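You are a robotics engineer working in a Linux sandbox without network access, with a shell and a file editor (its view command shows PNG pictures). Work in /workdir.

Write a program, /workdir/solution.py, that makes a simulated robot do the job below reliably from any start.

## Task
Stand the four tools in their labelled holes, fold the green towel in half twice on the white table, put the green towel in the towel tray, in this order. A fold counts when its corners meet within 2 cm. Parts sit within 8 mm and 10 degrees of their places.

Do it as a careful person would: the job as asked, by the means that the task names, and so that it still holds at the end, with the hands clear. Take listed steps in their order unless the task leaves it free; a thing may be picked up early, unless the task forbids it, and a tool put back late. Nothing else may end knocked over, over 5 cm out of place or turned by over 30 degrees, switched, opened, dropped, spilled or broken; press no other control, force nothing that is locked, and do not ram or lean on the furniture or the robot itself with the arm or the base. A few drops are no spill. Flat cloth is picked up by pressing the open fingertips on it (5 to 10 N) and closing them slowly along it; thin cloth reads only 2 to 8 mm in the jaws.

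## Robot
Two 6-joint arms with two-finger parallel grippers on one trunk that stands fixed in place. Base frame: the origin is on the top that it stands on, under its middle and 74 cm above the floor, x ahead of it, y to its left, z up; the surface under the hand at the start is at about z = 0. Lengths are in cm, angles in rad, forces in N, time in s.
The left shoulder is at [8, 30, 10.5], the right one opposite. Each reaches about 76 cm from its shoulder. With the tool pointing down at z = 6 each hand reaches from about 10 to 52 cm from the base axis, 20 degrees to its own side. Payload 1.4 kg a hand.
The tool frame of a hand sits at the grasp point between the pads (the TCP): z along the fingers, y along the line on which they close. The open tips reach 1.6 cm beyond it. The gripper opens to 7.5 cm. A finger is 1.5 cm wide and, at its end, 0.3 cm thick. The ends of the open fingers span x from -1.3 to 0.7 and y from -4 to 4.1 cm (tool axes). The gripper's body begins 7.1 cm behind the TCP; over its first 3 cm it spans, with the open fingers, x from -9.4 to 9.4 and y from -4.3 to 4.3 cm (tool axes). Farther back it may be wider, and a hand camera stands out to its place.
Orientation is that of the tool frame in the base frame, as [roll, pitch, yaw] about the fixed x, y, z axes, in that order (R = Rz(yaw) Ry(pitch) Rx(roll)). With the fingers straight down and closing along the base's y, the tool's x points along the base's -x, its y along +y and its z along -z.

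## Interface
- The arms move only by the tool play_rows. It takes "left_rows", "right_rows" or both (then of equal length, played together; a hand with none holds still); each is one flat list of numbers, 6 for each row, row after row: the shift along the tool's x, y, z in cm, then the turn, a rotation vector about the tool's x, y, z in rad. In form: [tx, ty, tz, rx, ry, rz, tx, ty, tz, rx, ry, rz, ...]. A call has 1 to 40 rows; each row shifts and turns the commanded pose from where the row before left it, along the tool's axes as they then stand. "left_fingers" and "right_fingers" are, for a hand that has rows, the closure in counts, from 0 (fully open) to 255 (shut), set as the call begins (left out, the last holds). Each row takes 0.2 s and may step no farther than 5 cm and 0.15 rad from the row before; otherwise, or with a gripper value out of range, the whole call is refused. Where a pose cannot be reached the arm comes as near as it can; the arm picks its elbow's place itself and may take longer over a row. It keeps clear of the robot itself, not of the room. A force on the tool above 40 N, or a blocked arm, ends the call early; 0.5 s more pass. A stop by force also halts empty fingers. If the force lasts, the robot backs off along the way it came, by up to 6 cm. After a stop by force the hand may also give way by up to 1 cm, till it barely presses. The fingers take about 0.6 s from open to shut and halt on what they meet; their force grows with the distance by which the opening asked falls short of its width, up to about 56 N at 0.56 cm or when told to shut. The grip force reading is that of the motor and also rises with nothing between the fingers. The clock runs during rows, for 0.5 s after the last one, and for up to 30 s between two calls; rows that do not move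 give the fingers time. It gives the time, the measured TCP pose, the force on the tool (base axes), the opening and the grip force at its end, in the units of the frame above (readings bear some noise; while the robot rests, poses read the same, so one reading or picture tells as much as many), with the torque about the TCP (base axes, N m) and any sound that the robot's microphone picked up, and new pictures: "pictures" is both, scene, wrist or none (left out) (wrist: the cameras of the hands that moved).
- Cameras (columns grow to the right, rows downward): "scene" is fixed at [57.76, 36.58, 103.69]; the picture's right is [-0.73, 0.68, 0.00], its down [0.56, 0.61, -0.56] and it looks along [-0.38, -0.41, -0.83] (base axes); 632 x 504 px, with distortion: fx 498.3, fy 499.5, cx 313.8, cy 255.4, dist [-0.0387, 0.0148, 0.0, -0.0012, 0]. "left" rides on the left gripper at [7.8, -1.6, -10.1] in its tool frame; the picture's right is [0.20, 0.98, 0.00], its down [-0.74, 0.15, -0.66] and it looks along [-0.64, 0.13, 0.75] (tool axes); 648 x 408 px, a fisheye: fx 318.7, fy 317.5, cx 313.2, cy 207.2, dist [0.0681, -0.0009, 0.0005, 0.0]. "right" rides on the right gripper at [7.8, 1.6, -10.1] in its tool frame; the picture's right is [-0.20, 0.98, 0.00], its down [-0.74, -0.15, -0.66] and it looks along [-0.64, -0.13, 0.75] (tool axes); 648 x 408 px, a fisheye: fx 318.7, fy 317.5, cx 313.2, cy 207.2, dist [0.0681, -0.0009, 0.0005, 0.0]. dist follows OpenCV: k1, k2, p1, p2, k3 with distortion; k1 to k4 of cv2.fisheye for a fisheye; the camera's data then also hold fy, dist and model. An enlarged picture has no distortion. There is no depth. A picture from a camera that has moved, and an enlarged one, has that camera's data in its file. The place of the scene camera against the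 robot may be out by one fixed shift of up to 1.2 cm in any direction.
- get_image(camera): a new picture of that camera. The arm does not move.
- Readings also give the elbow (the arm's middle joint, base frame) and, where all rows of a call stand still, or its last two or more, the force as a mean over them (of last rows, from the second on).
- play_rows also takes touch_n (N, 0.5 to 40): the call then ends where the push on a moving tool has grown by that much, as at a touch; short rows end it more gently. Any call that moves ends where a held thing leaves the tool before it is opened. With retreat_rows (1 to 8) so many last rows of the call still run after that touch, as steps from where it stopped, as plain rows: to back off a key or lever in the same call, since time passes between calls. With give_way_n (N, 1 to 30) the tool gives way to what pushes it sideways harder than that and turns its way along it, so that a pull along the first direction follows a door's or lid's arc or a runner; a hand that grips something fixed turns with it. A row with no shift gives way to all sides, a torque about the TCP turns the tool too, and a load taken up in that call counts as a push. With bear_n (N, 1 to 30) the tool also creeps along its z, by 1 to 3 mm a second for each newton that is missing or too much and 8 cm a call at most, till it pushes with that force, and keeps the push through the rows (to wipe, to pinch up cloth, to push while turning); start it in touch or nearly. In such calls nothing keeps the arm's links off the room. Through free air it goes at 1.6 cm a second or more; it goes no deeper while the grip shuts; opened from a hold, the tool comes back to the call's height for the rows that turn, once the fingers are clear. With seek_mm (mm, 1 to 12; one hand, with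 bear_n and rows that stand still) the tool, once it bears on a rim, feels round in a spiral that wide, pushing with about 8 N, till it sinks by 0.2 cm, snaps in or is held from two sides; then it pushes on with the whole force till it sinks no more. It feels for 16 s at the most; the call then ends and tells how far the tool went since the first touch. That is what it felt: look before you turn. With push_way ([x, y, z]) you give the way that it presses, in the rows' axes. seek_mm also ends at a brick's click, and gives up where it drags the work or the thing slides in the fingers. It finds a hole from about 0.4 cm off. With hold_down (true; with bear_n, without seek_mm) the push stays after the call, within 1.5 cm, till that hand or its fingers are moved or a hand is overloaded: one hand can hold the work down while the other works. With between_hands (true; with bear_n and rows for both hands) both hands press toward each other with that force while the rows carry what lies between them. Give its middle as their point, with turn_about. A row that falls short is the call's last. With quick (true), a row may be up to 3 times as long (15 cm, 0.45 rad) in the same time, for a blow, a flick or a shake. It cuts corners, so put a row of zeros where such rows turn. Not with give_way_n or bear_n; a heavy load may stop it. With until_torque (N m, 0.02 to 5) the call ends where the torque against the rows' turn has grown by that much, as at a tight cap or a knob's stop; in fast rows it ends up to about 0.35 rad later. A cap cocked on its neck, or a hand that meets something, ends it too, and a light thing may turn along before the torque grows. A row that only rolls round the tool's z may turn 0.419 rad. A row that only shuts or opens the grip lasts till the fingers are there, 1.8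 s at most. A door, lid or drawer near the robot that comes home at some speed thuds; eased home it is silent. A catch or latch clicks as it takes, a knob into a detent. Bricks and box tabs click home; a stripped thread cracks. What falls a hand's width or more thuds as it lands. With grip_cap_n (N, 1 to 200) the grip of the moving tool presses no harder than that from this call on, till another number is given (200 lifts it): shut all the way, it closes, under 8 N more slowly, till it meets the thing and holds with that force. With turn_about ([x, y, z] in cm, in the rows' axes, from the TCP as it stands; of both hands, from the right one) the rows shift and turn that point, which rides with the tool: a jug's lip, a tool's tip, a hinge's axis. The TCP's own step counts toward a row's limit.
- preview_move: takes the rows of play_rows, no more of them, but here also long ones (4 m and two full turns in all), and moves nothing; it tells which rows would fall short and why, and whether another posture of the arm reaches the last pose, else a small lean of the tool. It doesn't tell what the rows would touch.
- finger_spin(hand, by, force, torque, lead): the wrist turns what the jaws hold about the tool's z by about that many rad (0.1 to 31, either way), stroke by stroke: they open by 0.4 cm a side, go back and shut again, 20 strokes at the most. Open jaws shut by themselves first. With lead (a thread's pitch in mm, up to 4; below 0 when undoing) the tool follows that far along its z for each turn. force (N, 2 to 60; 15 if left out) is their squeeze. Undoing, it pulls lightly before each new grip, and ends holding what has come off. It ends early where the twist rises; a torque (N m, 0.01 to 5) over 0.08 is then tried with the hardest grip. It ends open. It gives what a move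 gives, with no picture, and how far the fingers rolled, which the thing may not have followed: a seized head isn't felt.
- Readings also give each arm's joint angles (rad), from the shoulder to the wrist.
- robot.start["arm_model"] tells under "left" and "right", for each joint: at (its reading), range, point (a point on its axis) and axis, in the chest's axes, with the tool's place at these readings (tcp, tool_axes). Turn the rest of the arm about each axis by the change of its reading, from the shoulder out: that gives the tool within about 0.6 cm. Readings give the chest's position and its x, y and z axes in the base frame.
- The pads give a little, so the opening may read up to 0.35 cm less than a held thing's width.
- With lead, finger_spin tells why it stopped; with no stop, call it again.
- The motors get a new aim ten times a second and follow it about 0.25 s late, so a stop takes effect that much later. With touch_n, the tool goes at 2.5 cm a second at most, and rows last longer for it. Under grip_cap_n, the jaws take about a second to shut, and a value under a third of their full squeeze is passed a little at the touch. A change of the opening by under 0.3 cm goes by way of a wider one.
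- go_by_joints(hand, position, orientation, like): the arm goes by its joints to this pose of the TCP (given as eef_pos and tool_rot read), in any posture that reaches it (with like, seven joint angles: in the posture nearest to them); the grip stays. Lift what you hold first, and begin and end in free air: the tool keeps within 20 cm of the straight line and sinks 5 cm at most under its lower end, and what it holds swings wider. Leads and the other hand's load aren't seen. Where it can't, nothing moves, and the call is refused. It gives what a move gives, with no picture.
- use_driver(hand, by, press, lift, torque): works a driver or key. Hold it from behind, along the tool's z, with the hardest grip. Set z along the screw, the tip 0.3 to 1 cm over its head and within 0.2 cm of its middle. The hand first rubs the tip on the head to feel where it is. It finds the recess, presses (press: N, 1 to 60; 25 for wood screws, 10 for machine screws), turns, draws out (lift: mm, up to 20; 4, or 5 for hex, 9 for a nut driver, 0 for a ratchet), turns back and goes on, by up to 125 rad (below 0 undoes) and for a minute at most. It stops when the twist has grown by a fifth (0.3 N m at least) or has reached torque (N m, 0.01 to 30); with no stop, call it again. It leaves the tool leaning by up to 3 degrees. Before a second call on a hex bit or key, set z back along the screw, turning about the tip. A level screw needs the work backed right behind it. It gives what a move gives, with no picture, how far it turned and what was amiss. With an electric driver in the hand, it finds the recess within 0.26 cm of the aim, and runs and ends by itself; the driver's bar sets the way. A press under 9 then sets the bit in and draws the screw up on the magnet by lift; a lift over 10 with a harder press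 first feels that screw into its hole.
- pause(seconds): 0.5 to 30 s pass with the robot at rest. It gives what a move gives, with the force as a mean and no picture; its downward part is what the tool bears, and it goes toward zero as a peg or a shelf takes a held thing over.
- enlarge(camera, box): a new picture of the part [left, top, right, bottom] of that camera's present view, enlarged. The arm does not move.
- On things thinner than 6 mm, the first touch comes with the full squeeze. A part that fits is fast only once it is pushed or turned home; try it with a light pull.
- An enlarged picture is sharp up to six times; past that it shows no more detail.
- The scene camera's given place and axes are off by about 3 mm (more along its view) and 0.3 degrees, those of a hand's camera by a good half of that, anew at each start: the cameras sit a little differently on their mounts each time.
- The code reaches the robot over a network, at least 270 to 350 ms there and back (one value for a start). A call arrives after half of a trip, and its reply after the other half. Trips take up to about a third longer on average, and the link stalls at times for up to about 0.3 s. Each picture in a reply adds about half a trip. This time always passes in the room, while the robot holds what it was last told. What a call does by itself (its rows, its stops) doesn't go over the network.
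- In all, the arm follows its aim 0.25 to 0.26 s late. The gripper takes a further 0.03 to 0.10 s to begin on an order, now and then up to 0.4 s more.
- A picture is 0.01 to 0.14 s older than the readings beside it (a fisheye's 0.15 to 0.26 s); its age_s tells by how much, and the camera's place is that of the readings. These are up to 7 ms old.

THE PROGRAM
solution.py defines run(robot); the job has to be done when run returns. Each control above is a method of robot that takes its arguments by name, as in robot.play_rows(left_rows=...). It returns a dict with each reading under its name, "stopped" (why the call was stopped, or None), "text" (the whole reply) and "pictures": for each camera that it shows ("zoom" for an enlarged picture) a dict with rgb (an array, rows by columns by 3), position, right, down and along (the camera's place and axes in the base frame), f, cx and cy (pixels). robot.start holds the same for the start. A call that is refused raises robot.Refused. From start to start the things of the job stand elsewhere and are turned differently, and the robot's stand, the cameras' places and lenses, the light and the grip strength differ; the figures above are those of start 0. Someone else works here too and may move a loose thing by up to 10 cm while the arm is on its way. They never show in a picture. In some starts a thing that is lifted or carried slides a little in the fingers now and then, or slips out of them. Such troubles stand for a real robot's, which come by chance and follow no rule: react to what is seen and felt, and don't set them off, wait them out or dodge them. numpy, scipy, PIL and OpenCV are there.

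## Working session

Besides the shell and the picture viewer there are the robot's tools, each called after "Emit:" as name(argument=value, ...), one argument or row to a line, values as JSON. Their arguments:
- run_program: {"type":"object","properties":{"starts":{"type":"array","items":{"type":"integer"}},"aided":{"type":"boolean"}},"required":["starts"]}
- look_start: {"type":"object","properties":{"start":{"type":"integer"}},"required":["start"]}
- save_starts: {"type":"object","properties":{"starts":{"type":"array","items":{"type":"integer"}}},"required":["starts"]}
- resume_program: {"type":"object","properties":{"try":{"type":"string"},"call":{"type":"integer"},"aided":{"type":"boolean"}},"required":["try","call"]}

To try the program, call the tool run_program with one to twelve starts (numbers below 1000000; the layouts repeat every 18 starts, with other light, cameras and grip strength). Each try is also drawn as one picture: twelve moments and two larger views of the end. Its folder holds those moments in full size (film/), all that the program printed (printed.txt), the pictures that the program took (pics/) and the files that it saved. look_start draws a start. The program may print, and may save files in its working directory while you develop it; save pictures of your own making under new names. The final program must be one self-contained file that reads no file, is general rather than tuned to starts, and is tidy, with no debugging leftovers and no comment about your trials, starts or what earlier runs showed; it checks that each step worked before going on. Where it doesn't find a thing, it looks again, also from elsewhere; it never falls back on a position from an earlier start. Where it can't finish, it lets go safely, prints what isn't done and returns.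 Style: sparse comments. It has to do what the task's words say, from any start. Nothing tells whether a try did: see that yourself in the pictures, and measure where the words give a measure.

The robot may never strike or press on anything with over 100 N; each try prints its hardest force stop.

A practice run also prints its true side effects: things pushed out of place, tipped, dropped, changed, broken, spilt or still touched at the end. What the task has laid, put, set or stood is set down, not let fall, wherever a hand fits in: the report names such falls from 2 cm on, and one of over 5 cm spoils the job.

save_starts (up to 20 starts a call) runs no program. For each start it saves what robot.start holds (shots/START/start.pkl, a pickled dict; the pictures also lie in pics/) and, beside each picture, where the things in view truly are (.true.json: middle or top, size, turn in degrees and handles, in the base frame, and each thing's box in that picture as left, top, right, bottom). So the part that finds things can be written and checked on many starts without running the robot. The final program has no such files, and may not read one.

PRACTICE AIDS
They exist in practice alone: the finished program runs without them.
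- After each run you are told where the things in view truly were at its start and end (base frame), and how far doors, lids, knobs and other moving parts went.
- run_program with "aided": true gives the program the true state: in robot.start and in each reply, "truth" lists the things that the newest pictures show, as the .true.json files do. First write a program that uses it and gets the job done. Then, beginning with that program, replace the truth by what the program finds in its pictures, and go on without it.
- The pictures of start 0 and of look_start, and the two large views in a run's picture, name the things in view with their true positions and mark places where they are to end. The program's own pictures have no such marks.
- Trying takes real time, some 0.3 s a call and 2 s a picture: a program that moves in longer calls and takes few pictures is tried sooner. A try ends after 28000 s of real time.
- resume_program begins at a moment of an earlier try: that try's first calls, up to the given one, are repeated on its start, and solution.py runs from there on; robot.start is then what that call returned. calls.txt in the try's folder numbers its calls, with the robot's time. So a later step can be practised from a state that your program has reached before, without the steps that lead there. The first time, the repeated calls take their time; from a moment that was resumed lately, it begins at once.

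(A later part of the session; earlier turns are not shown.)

```bash
cd /workdir && ls && wc -l src/*.py
```

```text
build.py
dev
m.py
mont.py
pics
runs
shots
solution.py
src
start0
v
   54 src/00_head.py
   95 src/10_camera.py
   64 src/12_colour.py
  104 src/20_arm.py
   84 src/22_fit.py
  118 src/24_room.py
  148 src/30_rig.py
  146 src/40_things.py
  383 src/50_tools.py
   30 src/55_tray.py
  141 src/60_cloth.py
  268 src/70_hands.py
  219 src/80_towel.py
   21 src/90_run.py
 1875 total
```

```bash
cd /workdir && cat src/70_hands.py
```

```text
TIP, AHEAD = vec(0.2, 0, 1.6), heading(0)
PINCH_PRESS_N, EMPTY = 8, 0.07


def tip_of(arm):
    return arm.pose.to_world(TIP)


def hand_at(point, yaw, tilt=0.0):
    rot = pointing(yaw, tilt)
    return Pose(point - rot @ TIP, rot)


def drawn_back(pose, height):
    """The hand moved along its fingers until its tips are at this height."""
    return pose.moved(pose.rot[:, 2] * (height - pose.to_world(TIP)[2]) / pose.rot[2, 2])


def reaching(arm, point, yaw):
    """The hand with its fingertips at the point, tipped outward as far as it has to be; None if out of reach."""
    outward = bearing(point - arm.base)
    pose = hand_at(point, outward + np.clip(wrap(yaw - outward), -1.9, 1.9))
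    return arm.eased(pose, 0.06, TIP, heading(yaw)) or arm.eased(pose, 0.06, TIP)


class Pinch:
    """A place to pinch the cloth, aimed by a corner near it. The ridge that it raises runs along the hand's yaw."""

    def __init__(self, point, yaw, jaws, corner):
        self.point, self.yaw, self.jaws, self.corner = point, wrap(yaw), jaws, corner


class Hands:
    """Pinches, moves and releases cloth."""

    def __init__(self, rig):
        self.rig, self.fixtures, self.obstacles, self.holding = rig, [], [], set()
        self.levels, self.yaws, self.leans = (dict.fromkeys(rig.arms, 0.0) for _ in range(3))
        self.misses = 0

    def other(self, arm):
        return self.rig.left if arm is self.rig.right else self.rig.right

    def around(self, arm):
        centres, radii = all_balls(self.other(arm), self.other(arm).pose)
        return self.obstacles + [lambda points: (cdist(points, centres) - radii).min(1) - 1.0]

    def stance(self, arm, pinch, offset=0.0, spare=0.14):
        """The most upright hand that has both fingertips on the table at the pinch; None if there is none."""
        space = Space(arm, self.obstacles, pinch.jaws)
        for tilt in sorted(np.linspace(-0.45, 0.45, 31), key=abs):
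            pose = hand_at(pinch.point + offset, pinch.yaw, tilt)
            if min(arm.margin(pose), arm.margin(pose.raised(1.5)), space.room(pose.moved(0.6 * UP - offset))) > spare:
                return pose
        return None

    def feasible(self, arm, point, yaws, jaws, corner):
        """The pinch with the first of the yaws that the arm can take; None if there is none."""
        options = (Pinch(point, yaw, jaws, corner) for yaw in yaws)
        return next((option for option in options if self.stance(arm, option)), None)

    def offset(self, arm, shape, corner, expected=None):
        """How far the arm's readings are off near a corner of the towel, judged by the hand's own camera."""
        offset = shape.offset_in(self.rig.hand_view(arm), corner, self.levels[arm] + 0.1)
        if offset is None and expected is None:
            raise Failed("the towel is no longer as it was")
        return expected if offset is None else offset

    def pinch(self, shape, pinches):
        """Takes the cloth and tells where the fingers came down on it."""
        for arm, pinch in pinches.items():
            self.yaws[arm], self.leans[arm] = pinch.yaw, 0.0
            space = Space(arm, self.around(arm), max(pinch.jaws, arm.opening))
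            self.rig.travel(space, reaching(arm, pinch.point + 5 * UP, pinch.yaw), jaws=pinch.jaws, rest=1)
        offsets = {arm: self.offset(arm, shape, pinch.corner) for arm, pinch in pinches.items()}
        eased = self.press(pinches, offsets)
        self.level_fingers(pinches)
        self.levels.update({arm: np.clip(tip_of(arm)[2] - 0.1, -1.2, 1.2) for arm in pinches})
        spots = {arm: at(tip_of(arm) - self.offset(arm, shape, pinch.corner, offsets[arm]), 0) for arm, pinch in pinches.items()}
        self.stay(pinches, rest=3, bear_n=PINCH_PRESS_N, jaws=0, grip_cap_n=7)
        note("shut", [(arm.name, arm.opening, (spots[arm] - pinches[arm].point)[:2], self.levels[arm], self.leans[arm]) for arm in pinches])
        self.stay(pinches, jaws=0, grip_cap_n=200)
        self.holding |= set(pinches)
        self.ease_off(eased)
        note("gripped", [arm.opening for arm in pinches], Cs())
        self.misses = (self.misses + 1) % 4
        self.check_hold()
        self.misses = 0
        return spots

    def sight_tip(self, arm, tip):
        """Finds the lowest point of the towel that hangs near tip, by looking from two places at its height."""
        for _ in range(3):
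            way, places, rays = heading(bearing(tip - arm.base)), [], []
            for side in (7, -2):
                space = Space(arm, self.around(arm) + [rod(at(tip, 10), at(tip, 50), 6.0)])
                point = tip - 14 * way + side * np.cross(UP, way) + 2 * UP
                self.rig.travel(space, hand_at(point, bearing(way), 1.2), jaws=FULL_OPENING, rest=2)
                view = self.rig.hand_view(arm)
                places.append(view.pos)
                rays.append(lowest_ray(view))
            reach = np.linalg.lstsq(np.c_[-rays[0], rays[1]][:2], (places[0] - places[1])[:2], rcond=None)[0][1]
            before, tip = tip, places[1] + np.clip(reach, 14, 40) * rays[1]
            note("sighted", tip, reach, Cs())
            if abs(tip[2] - before[2]) < 5:
                return tip
        raise Failed("the towel's lowest corner is not to be made out")

    def catch(self, arm, tip):
        """Grips the lowest point of the hanging towel, from below so that no cloth gets into the jaws' slides."""
        way = heading(bearing(tip - arm.base))
        self.rig.go(arm, hand_at(tip - 6 * way + 2 * UP, bearing(way), 1.2), step=2.0, rest=2)
        view = self.rig.hand_view(arm)
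        tip = tip + np.clip(view.pos + lowest_ray(view) * norm((tip - view.pos)[:2]) - tip, -2, 2)
        note("near", tip, Cs())
        aims = (hand_at(tip + 1.8 * way + 1.2 * UP, bearing(way), tilt) for tilt in np.linspace(1.85, 1.3, 12))
        aim = next((aim for aim in aims if min(Space(arm, self.obstacles).room(aim.moved(-back * way)) for back in (0, 8)) > 1), None)
        if aim is None:
            return False
        self.rig.go(arm, aim.moved(-7.5 * way), aim, step=1.0)
        self.rig.settle({arm: aim}, 0.2)
        dev_look(self, [arm], "around")  #DEV
        self.stay([arm], jaws=0, grip_cap_n=8, rest=8)
        dev_look(self, [arm], "caught %.2f" % arm.opening)  #DEV
        if arm.opening < 0.7:
            self.stay([arm], jaws=0, grip_cap_n=200)
        if EMPTY <= arm.opening < 0.7:
            self.holding.add(arm)
        else:
            self.stay([arm], jaws=FULL_OPENING, grip_cap_n=200)
        self.yaws[arm] = bearing(way)
        self.rig.go(arm, aim.moved(-8 * way + 3 * UP * (arm in self.holding)), step=2.0)
        return arm in self.holding

    def scoop(self, arm, shape, point, way):
        """Slides the lower finger of the hand, laid on its side, under a crease and grips all the layers there."""
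        jaws, self.yaws[arm] = 3.4, wrap(bearing(way) + np.pi / 2, np.pi)
        rot = turn(P.get("scoop", 1.0) * np.cross(way, UP)) @ pointing(self.yaws[arm])
        aim = Pose(point - rot @ vec(0, -np.sign(rot[2, 1]) * (jaws / 2 + 0.3), TIP[2]), rot).raised(self.levels[arm])
        self.rig.travel(Space(arm, self.around(arm), max(jaws, arm.opening)), aim.moved(2 * UP - 3 * way), jaws=jaws, rest=1)
        aim = aim.moved(self.offset(arm, shape, point))
        self.rig.go(arm, aim.moved(1.2 * UP - 2.5 * way), step=1.0)
        downward = dict(bear_n=P.get("scoop_n", 3), push_way=np.round(-UP @ rot, 4).tolist())
        self.stay([arm], rest=7, **downward)
        dev_look(self, [arm], "down %s" % arm.force)  #DEV
        self.rig.go(arm, arm.pose.moved((2.5 + P.get("under", 3.5)) * way), step=0.5, **downward)
        dev_look(self, [arm], "under %s" % arm.force)  #DEV
        self.stay([arm], jaws=0, grip_cap_n=7, rest=6)
        self.stay([arm], jaws=0, grip_cap_n=200)
        self.holding.add(arm)
        dev_look(self, [arm], "gripped [%.2f]" % arm.opening)  #DEV
        self.rig.go(arm, arm.pose.moved(4 * UP + way), step=1.0)
        self.check_hold()

    def press(self, pinches, offsets):
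        """Presses the fingertips down. Gives for each hand the step that takes the strain off its joints again."""
        aims = {arm: self.stance(arm, pinch, offsets[arm], 0.05) for arm, pinch in pinches.items()}
        if not all(aims.values()):
            raise Failed("the towel is out of reach")
        aims = {arm: aim.turned(turn(self.leans[arm] * heading(pinches[arm].yaw)), aim.to_world(TIP)) for arm, aim in aims.items()}
        aims = {arm: drawn_back(aim.raised(self.levels[arm]), self.levels[arm] + 1.4) for arm, aim in aims.items()}
        braces = {arm: arm.braced(aim, PINCH_PRESS_N) for arm, aim in aims.items()}
        self.rig.move({arm: [aim] for arm, aim in aims.items()}, step=1.2)
        self.rig.settle(aims, 0.15)
        self.rig.move({arm: [aim] * 4 + [aim.toward(drawn_back(braces[arm], aim.to_world(TIP)[2]), part)
                                         for part in np.linspace(0, 1, 8)] for arm, aim in aims.items()},
                      rest=2, bear_n=PINCH_PRESS_N)
        return {arm: Pose(aim.pos - braces[arm].pos + UP, aim.rot @ braces[arm].rot.T) for arm, aim in aims.items()}

    def ease_off(self, steps):
        self.rig.move({arm: [Pose(arm.pose.pos + step.pos, step.rot @ arm.pose.rot)] for arm, step in steps.items()}, step=1.2)

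    def spread(self, pinches, offsets):
        """Lets go by undoing the pinch, since cloth that is merely dropped keeps the ridge."""
        eased = self.press(pinches, offsets)
        dev_look(self, pinches, "pressed")  #DEV
        self.holding = set()
        self.stay(pinches, rest=3, bear_n=PINCH_PRESS_N, jaws={arm: pinch.jaws - 0.2 for arm, pinch in pinches.items()})
        dev_look(self, pinches, "spread")  #DEV
        self.ease_off(eased)
        self.carry({arm: [tip_of(arm) + 5 * UP] for arm in pinches}, rest=1)
        dev_look(self, pinches, "lifted")  #DEV

    def level_fingers(self, arms):
        """Leans each pressing hand until its torque shows that both fingertips bear."""
        leans = dict.fromkeys(arms, 0.0)
        for _ in range(9):
            goals = {}
            for arm in arms:
                ridge = heading(self.yaws[arm])
                torque = arm.torque - np.cross(tip_of(arm) - arm.pose.pos, arm.force) / 100
                share = 200 * (torque @ ridge) / (arm.opening * max(arm.force[2], 4))
                if abs(share) > 0.5 and not 0 < abs(leans[arm]) < 0.012:
                    leans[arm] = np.sign(share) * (abs(leans[arm]) / (2 if share * leans[arm] < 0 else 1) or 0.035)
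                    goals[arm] = arm.pose.turned(turn(leans[arm] * ridge), tip_of(arm))
                    self.leans[arm] += leans[arm]
            if not goals:
                return
            self.rig.move({arm: [goals.get(arm, arm.pose)] for arm in arms}, rest=2, bear_n=PINCH_PRESS_N)

    def check_hold(self):
        for arm in self.holding:
            if arm.opening < EMPTY:
                raise Failed(f"the {arm.name} hand does not hold the towel")

    def stay(self, arms, **options):
        return self.rig.move({arm: [arm.pose] for arm in arms}, **options)

    def carry(self, tracks, yaws=None, step=2.0, **options):
        """Moves the fingertips through the points in step with each other, turning the hands on the way."""
        tracks = {arm: np.array([tip_of(arm), *points]) for arm, points in tracks.items()}
        run = np.r_[0, np.cumsum(np.max([np.linalg.norm(np.diff(t, axis=0), axis=1) for t in tracks.values()], 0))]
        marks = np.linspace(0, run[-1], int(run[-1] / step) + 2)
        paths = {}
        for arm, track in tracks.items():
            points = np.transpose([np.interp(marks, run, axis) for axis in track.T])
            angles = np.linspace(self.yaws[arm], (yaws or self.yaws)[arm], len(marks))
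            paths[arm] = [reaching(arm, point, yaw) for point, yaw in zip(points[1:], angles[1:])]
            if not all(paths[arm]) or min(map(Space(arm, self.fixtures, arm.opening).room, paths[arm])) < 0:
                raise Failed(f"no clear way for the {arm.name} hand")
        self.yaws.update(yaws or {})
        reply = self.rig.move(paths, step=1.5 * step, **options)
        self.check_hold()
        if reply["stopped"] and "touch_n" not in options:
            raise Failed(reply["stopped"].split(";")[0])

    def lay(self, ends, yaws, way, drop, drag=4.0):
        """Lets the cloth hang, drop cm long, and draws it down onto the table along way, with the hands bound for ends."""
        low = min(end[2] for end in ends.values())
        profile = [(drop + drag, drop + 2), (drop - 5, drop - 4)] + ([(3, 3.5), (0, 2.2), (0, low)] if low < 3 else [(low, low)])
        tracks = {arm: [at(end + (profile[-1][0] - back) * way, self.levels[arm] + height) for back, height in profile]
                  for arm, end in ends.items()}
        self.hang({arm: track[0] for arm, track in tracks.items()}, yaws)
        self.carry({arm: track[1:3] for arm, track in tracks.items()}, rest=1)
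        if low < 3:
            self.carry({arm: track[3:] for arm, track in tracks.items()}, step=0.6)

    def draw_in(self, ends, yaws):
        """Lets the towel hang before the table and draws it in over the edge, which unrolls its lower hem."""
        beyond = (TABLE_HIGH[0] + 5 - min(end[0] for end in ends.values())) * AHEAD
        self.hang({arm: at(end + beyond, TOWEL_SHORT - 3) for arm, end in ends.items()}, yaws)
        self.carry({arm: [at(end + beyond, 16), at(end + beyond - 7 * AHEAD, 13), end] for arm, end in ends.items()}, rest=1)

    def hang(self, points, yaws):
        self.carry({arm: [at(tip_of(arm), max(tip_of(arm)[2], point[2] / 3)), point] for arm, point in points.items()},
                   yaws, rest=3)
        note("hanging", [arm.opening for arm in points], Cs())
        if VERBOSE: self.rig.zoom(box_corners(np.mean(list(points.values()), 0) * [1, 1, 0.5], [10, 12 * len(points), 15]))  #DEV

    def release(self, jaws=4.5):
        arms, self.holding = [arm for arm in self.rig.arms if arm in self.holding], set()
        if arms:
            self.stay(arms, jaws=jaws, rest=2)
            self.carry({arm: [tip_of(arm) + 6 * UP] for arm in arms})

    def let_go(self):
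        """Lowers whatever is still held onto the table, opens and lifts the hands."""
        held = [arm for arm in self.rig.arms if arm in self.holding and arm.opening >= EMPTY and tip_of(arm)[2] > 3]
        self.holding = set()
        with suppress(Failed):
            spots = {arm: at(np.clip(tip_of(arm), [26, -30, 0], [32, -8, 0]), 2) for arm in held}
            if held:
                self.carry({arm: [at(spot, tip_of(arm)[2]), spot] for arm, spot in spots.items()})
        with suppress(Failed):
            self.holding = {arm for arm in self.rig.arms if arm.opening < 1.5 or tip_of(arm)[2] < 3}
            self.release()
```

```bash
cd /workdir && cat src/80_towel.py src/90_run.py
```

```text
WORK_AREA = Map([18, -50], [50, 6], 5.0).points()
HOIST = vec(31, -19, 62)
HEM = 2.5


class TowelJob:
    """Each step looks whether the towel lies as the step before should have left it, and declines if it does not."""

    def __init__(self, rig):
        self.rig, self.left, self.right = rig, rig.left, rig.right
        self.hands = Hands(rig)
        self.steps = [self.lay_by_diagonal, self.fold_once, self.fold_twice, self.put_away, self.lies_in_tray]
        self.stage, self.tries = 0, [0] * len(self.steps)
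        self.tray, self.known_corner = None, None

    def run(self, fixtures):
        self.hands.fixtures = fixtures
        self.look_for_tray(self.rig.scene)
        for _ in range(28):
            try:
                self.advance(self.survey())
            except Failed as problem:
                print("Trying again:", problem)
                self.hands.let_go()
            if self.stage == len(self.steps):
                return

    def undone(self):
        return ["the towel is not folded twice"] * (self.stage < 3) + ["the folded towel is not in the tray"] * (self.stage < 5)

    def advance(self, shape):
        show(shape)  #DEV
        self.stage = max(self.stage, 1)
        while True:
            self.tries[self.stage] += 1
            dev_stage(self)  #DEV
            if (self.stage == 0 or self.tries[self.stage] <= 5) and self.steps[self.stage](shape):
                break
            self.tries[self.stage] -= 1
            self.stage -= 1
        self.stage += 1

    def survey(self):
        """Finds the towel and the tray, with the free arms out of the way."""
        rig, hands, spots = self.rig, self.hands, WORK_AREA
        for attempt in range(3):
            for arm in rig.arms:
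                if arm not in hands.holding:
                    rig.stand_aside(arm, spots, hands.around(arm), always=not attempt)
            view = rig.scene_view()
            self.look_for_tray(view)
            shape = find_towel(view)
            if shape is None:
                spots = Map(TABLE_LOW + [35 * attempt, 0], TABLE_HIGH - [35 * (attempt == 0), 0], 7.0).points()
                continue
            spots = shape.rim[::12]
            if attempt or hands.holding or not view.hides(spots).any():
                return self.close_up(spots)
        raise Failed("the towel is not to be seen")

    def look_for_tray(self, view):
        self.tray = find_tray(view) or self.tray
        self.hands.obstacles = self.hands.fixtures + ([block(self.tray, TRAY)] if self.tray else [])

    def close_up(self, spots):
        shape = find_towel(self.rig.zoom(np.vstack([spots + 4 * quadrant for quadrant in QUADRANTS])))
        if shape is None:
            raise Failed("the towel is not to be seen")
        return shape

    def at_corner(self, arm, corner):
        """With the finger plates facing outward if that can be, as they would catch more cloth otherwise."""
        yaws = bearing(-corner.inward) + vec(0, 0.3, -0.3, 0.6, -0.6, np.pi, 2.8, -2.8, 2.5, -2.5)
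        return self.hands.feasible(arm, corner.inset(2.0), yaws, 4.5, corner.inset(1.5))

    def lay_by_diagonal(self, shape):
        """Hung from anywhere, the towel's lowest point is a corner; hung from a corner, it is the opposite one."""
        hands, left, right = self.hands, self.left, self.right
        self.tries[1:] = [0] * (len(self.steps) - 1)
        known, self.known_corner = self.known_corner, None
        corners = sorted(shape.corners(3.0), key=lambda corner: corner.angle if known is None else norm(corner.pos - known))
        options = [(arm, corner) for arm in (right, left) for corner in corners if self.at_corner(arm, corner)]
        if not options:
            raise Failed("the towel is out of reach")
        arm, corner = options[(self.tries[0] - 1) // 2 % min(len(options), 3) if known is None else 0]
        hands.pinch(shape, {arm: self.at_corner(arm, corner)})
        if arm is left:
            hands.carry({left: [tip_of(left) + 40 * UP, vec(28, -12, 40), vec(28, -12, 6)]})
            hands.release()
            return True
        hands.carry({right: [tip_of(right) + 8 * UP, HOIST]}, {right: -1.3}, step=3.0, rest=3)
        way, outward = heading(bearing(HOIST - left.base)), bearing(HOIST - right.base)
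        tip = HOIST - (TOWEL_DIAGONAL - 1) * UP
        for attempt in range(4):
            tip = hands.sight_tip(left, tip)
            if attempt % 2 == 0 and (tip - HOIST) @ way > 4 - 4 * attempt:
                yaw = hands.yaws[right] + bearing(-way) - bearing(tip - HOIST)
                hands.carry({right: [HOIST - 8 * UP, HOIST]}, {right: outward + np.clip(wrap(yaw - outward), -1.8, 1.8)}, step=1.0, rest=8)
                tip = at(HOIST, tip[2])
            elif hands.catch(left, tip):
                self.lay_taut(norm(tip_of(right) - tip))
                return True
            hands.check_hold()
        raise Failed("the towel's lowest corner was not caught")

    def lay_taut(self, length):
        hands, left, right = self.hands, self.left, self.right
        along, way, end, drop = heading(-1.27), heading(np.pi + 0.2), vec(16, 1, 0.3), 21
        start, span = end - (drop + 4) * way + (drop + 2) * UP, TOWEL_DIAGONAL - 4 if length > TOWEL_DIAGONAL - 5 else length - 1
        hands.carry({right: [at(start + (span - 10) * along, 44)]}, {right: bearing(along)}, step=3.0)
        hands.carry({left: [start + 4 * UP], right: [start + (span - 3) * along + 4 * UP]}, dict.fromkeys(self.rig.arms, bearing(along)))
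        note("span", length, Cs())
        hands.lay({left: end, right: end + span * along}, None, way, drop)
        hands.release()
        self.known_corner = end

    def along_edge(self, edge, shift=0.0):
        """A pinch near either end of the edge, with the ridges along it; None if one of them is out of reach."""
        pinches = {}
        for arm, corner, side in ((self.left, edge.left, 1), (self.right, edge.right, -1)):
            square = corner in edge.square
            point = corner.pos + 1.9 * side * edge.along + (HEM + shift) * edge.inward if square else corner.inset(2.9 + 2 * shift)
            yaws = bearing(side * edge.along) + side * np.linspace(0, 0.1 if square else 0.6, 7)
            pinches[arm] = self.hands.feasible(arm, point, yaws, 3.4 if square else 4.5 + 2 * shift, corner.inset(1.5))
        return pinches if all(pinches.values()) else None

    def lay_over(self, shape, pinches, way):
        """Draws the raised half along way over the lying one, keeping an eye on its corners, and lets go."""
        hands, offsets = self.hands, dict.fromkeys(pinches, 0.0)
        for back, height in ((8, 7), (4, 3.5), (0, 2.4)):
            hands.carry({arm: [pinch.point + offsets[arm] - back * way + (hands.levels[arm] + height) * UP]
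                         for arm, pinch in pinches.items()}, step=2.0 if back else 0.8, rest=1)
            if back:
                offsets = {arm: hands.offset(arm, shape, pinch.corner, offsets[arm]) for arm, pinch in pinches.items()}
            note("over", back, Cs())
        hands.spread(pinches, offsets)

    def far_edge(self, shape, shift=0.0):
        """The long edge on the far side that is best to grip. Of two flaps, the upper one shows its edge throughout."""
        edges = [edge for edge in shape.edges(TOWEL_LONG, 4.5) if edge.inward[0] < -0.5
                 and (edge.left in edge.square and edge.free[:6].all() or edge.right in edge.square and edge.free[-6:].all())]
        note("flaps", [(e.left.pos[:2], e.right.pos[:2], len(e.square), round(shape.seam(e), 4), round(unit(shape.view.pos - e.middle) @ e.inward, 2)) for e in edges])
        edges.sort(reverse=True, key=lambda edge: 2.0 * edge.clean + 1.0 * edge.free.all() + shape.seam(edge)
                   + 0.01 * unit(shape.view.pos - edge.middle) @ edge.inward)
        return next((edge for edge in edges if self.along_edge(edge, shift)), None)

    def fold_once(self, shape):
        """Hangs the towel by its far edge, lays its lower half down and brings the upper half forward onto that."""
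        hands, left, right, shift = self.hands, self.left, self.right, 0.3 * self.hands.misses
        held = shape.area > 0.46 * TOWEL_AREA and self.far_edge(shape, shift)
        if not held:
            return False
        pinches = self.along_edge(held, shift)
        spots = hands.pinch(shape, pinches)
        along, end = heading(-1.52), vec(23, 1, 11.5)
        ends = {left: end, right: end + (norm(spots[left] - spots[right]) + 0.6) * along}
        hands.draw_in(ends, {left: bearing(along), right: bearing(-along)})
        shape = self.close_up(np.array([at(end + x * AHEAD, 0) for end in ends.values() for x in (4, 22)]))
        show(shape)  #DEV
        edge = self.far_edge(shape)
        if not (held.clean and edge and edge.clean and edge.free.all()):
            hands.carry({arm: [at(end + 5 * AHEAD, 5), at(end + 10 * AHEAD, 2.4)] for arm, end in ends.items()})
            hands.spread({arm: Pinch(at(end + 10 * AHEAD, 0), hands.yaws[arm], pinches[arm].jaws, None)
                          for arm, end in ends.items()}, dict.fromkeys(ends, 0.0))
            raise Failed("the towel's corners do not lie flat yet")
        swing = turn(UP * (bearing(edge.along) - bearing(held.along)))
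        pinches = self.along_edge(edge)
        for arm, before, corner in ((left, held.left, edge.left), (right, held.right, edge.right)):
            pinches[arm].point = corner.pos + swing @ (spots[arm] - before.pos) - 0.2 * edge.inward
        self.lay_over(shape, pinches, -edge.inward)
        return True

    def fold_twice(self, shape):
        """Does the same with the strip, which one hand holds by the middle of its right end."""
        hands, right, strip = self.hands, self.right, Oblong(shape)
        note("strip?", strip.size, strip.fill, cdiff())
        if not (strip.fill > 0.88 and abs(strip.size[1] - TOWEL_LONG - 1) < 2 and abs(strip.size[0] - 15) < 2):
            return False
        end, aim, jaws = shape.end(strip.pose.pos, -strip.leftward), vec(-2.5, 1, 0), P.get("jaws2", 7.4)
        pinch = Pinch(end.to_world([-P.get("side2", 6.8), jaws / 2 + 0.9, 0]), bearing(end.rot[:, 0]), jaws, end.to_world(aim))
        if not hands.stance(right, pinch):
            return False
        spot = end.to_local(hands.pinch(shape, {right: pinch})[right])
        way, place = heading(np.pi / 2), vec(33, -12, 14)
        hands.lay({right: place}, {right: 0.0}, way, TOWEL_LONG - jaws + 0.5, 4.5)
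        shape = find_towel(self.rig.hand_view(right))
        end = shape.end(at(place - 10 * way, 0), -way)
        note("lying end", end.pos, bearing(end.rot[:, 0]), spot, Cs())
        if VERBOSE: self.close_up(np.array([place, at(place - 20 * way, 0)]))  #DEV
        self.lay_over(shape, {right: Pinch(end.to_world(spot), bearing(end.rot[:, 0]), jaws, end.to_world(aim))}, -end.rot[:, 1])
        return True

    def put_away(self, shape):
        """Takes the folded towel by its last crease and lays it into the tray, open end first."""
        hands, left, pack = self.hands, self.left, Oblong(shape)
        note("pack?", pack.size, pack.fill, *spread4())
        if not (pack.fill > 0.8 and abs(pack.size[1] - 20) < 3 and abs(pack.size[0] - 15.5) < 3):
            return False
        if self.tray is None:
            raise Failed("the tray is not to be seen")
        point, outward = shape.side(pack.pose.pos + np.linspace(-5, 4, 15)[:, None] * pack.ahead, pack.leftward)
        hands.scoop(left, shape, point, -outward)
        drop = TOWEL_LONG / 2 - 2.5
        hands.carry({left: [point - 5 * outward + 9 * UP, point - 10 * outward + (drop + TRAY_HEIGHT + 4) * UP]})
        self.look_for_tray(self.rig.scene_view())
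        way = self.tray.rot[:, 0] * P.get("tray_way", 1)
        end = self.tray.pos + (drop - TOWEL_LONG / 4) * way + 0.7 * UP
        hands.carry({left: [at(end - drop * way, tip_of(left)[2])]}, {left: bearing(self.tray.rot[:, 0]) - np.pi / 2})
        hands.lay({left: end}, None, way, drop + TRAY_FLOOR, drag=0.5)
        dev_look(self, [left], "laid")  #DEV
        hands.release(3.0)
        return True

    def lies_in_tray(self, shape):
        pack = Oblong(shape)
        note("tray?", abs(self.tray.to_local(shape.rim)).max(0), pack.size, pack.fill, *spread4())
        return True



def get_ready(rig):
    rig.move({arm: [arm.eased(arm.pose.raised(height)) for height in (3, 6)] for arm in rig.arms})
    for arm in rig.arms:
        rig.stand_aside(arm, [arm.base + [x, y, 0] for x in (-3, 3) for y in (-9, -6, 6, 9)])
    rig.calibrate_scene()


def run(robot):
    rig = Rig(robot)
    tools, towel = ToolJob(rig), TowelJob(rig)
    try:
        get_ready(rig)
        tools.run()
        note("TOOLS DONE", tools.undone(), [truth_of(tool) for tool in TOOLS])
        if not tools.undone():
            towel.run(tools.obstacles())
    except (Failed, robot.Refused) as problem:
        print("Giving up:", problem)
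    for remark in tools.undone() + towel.undone():
        print("Not done:", remark)
```

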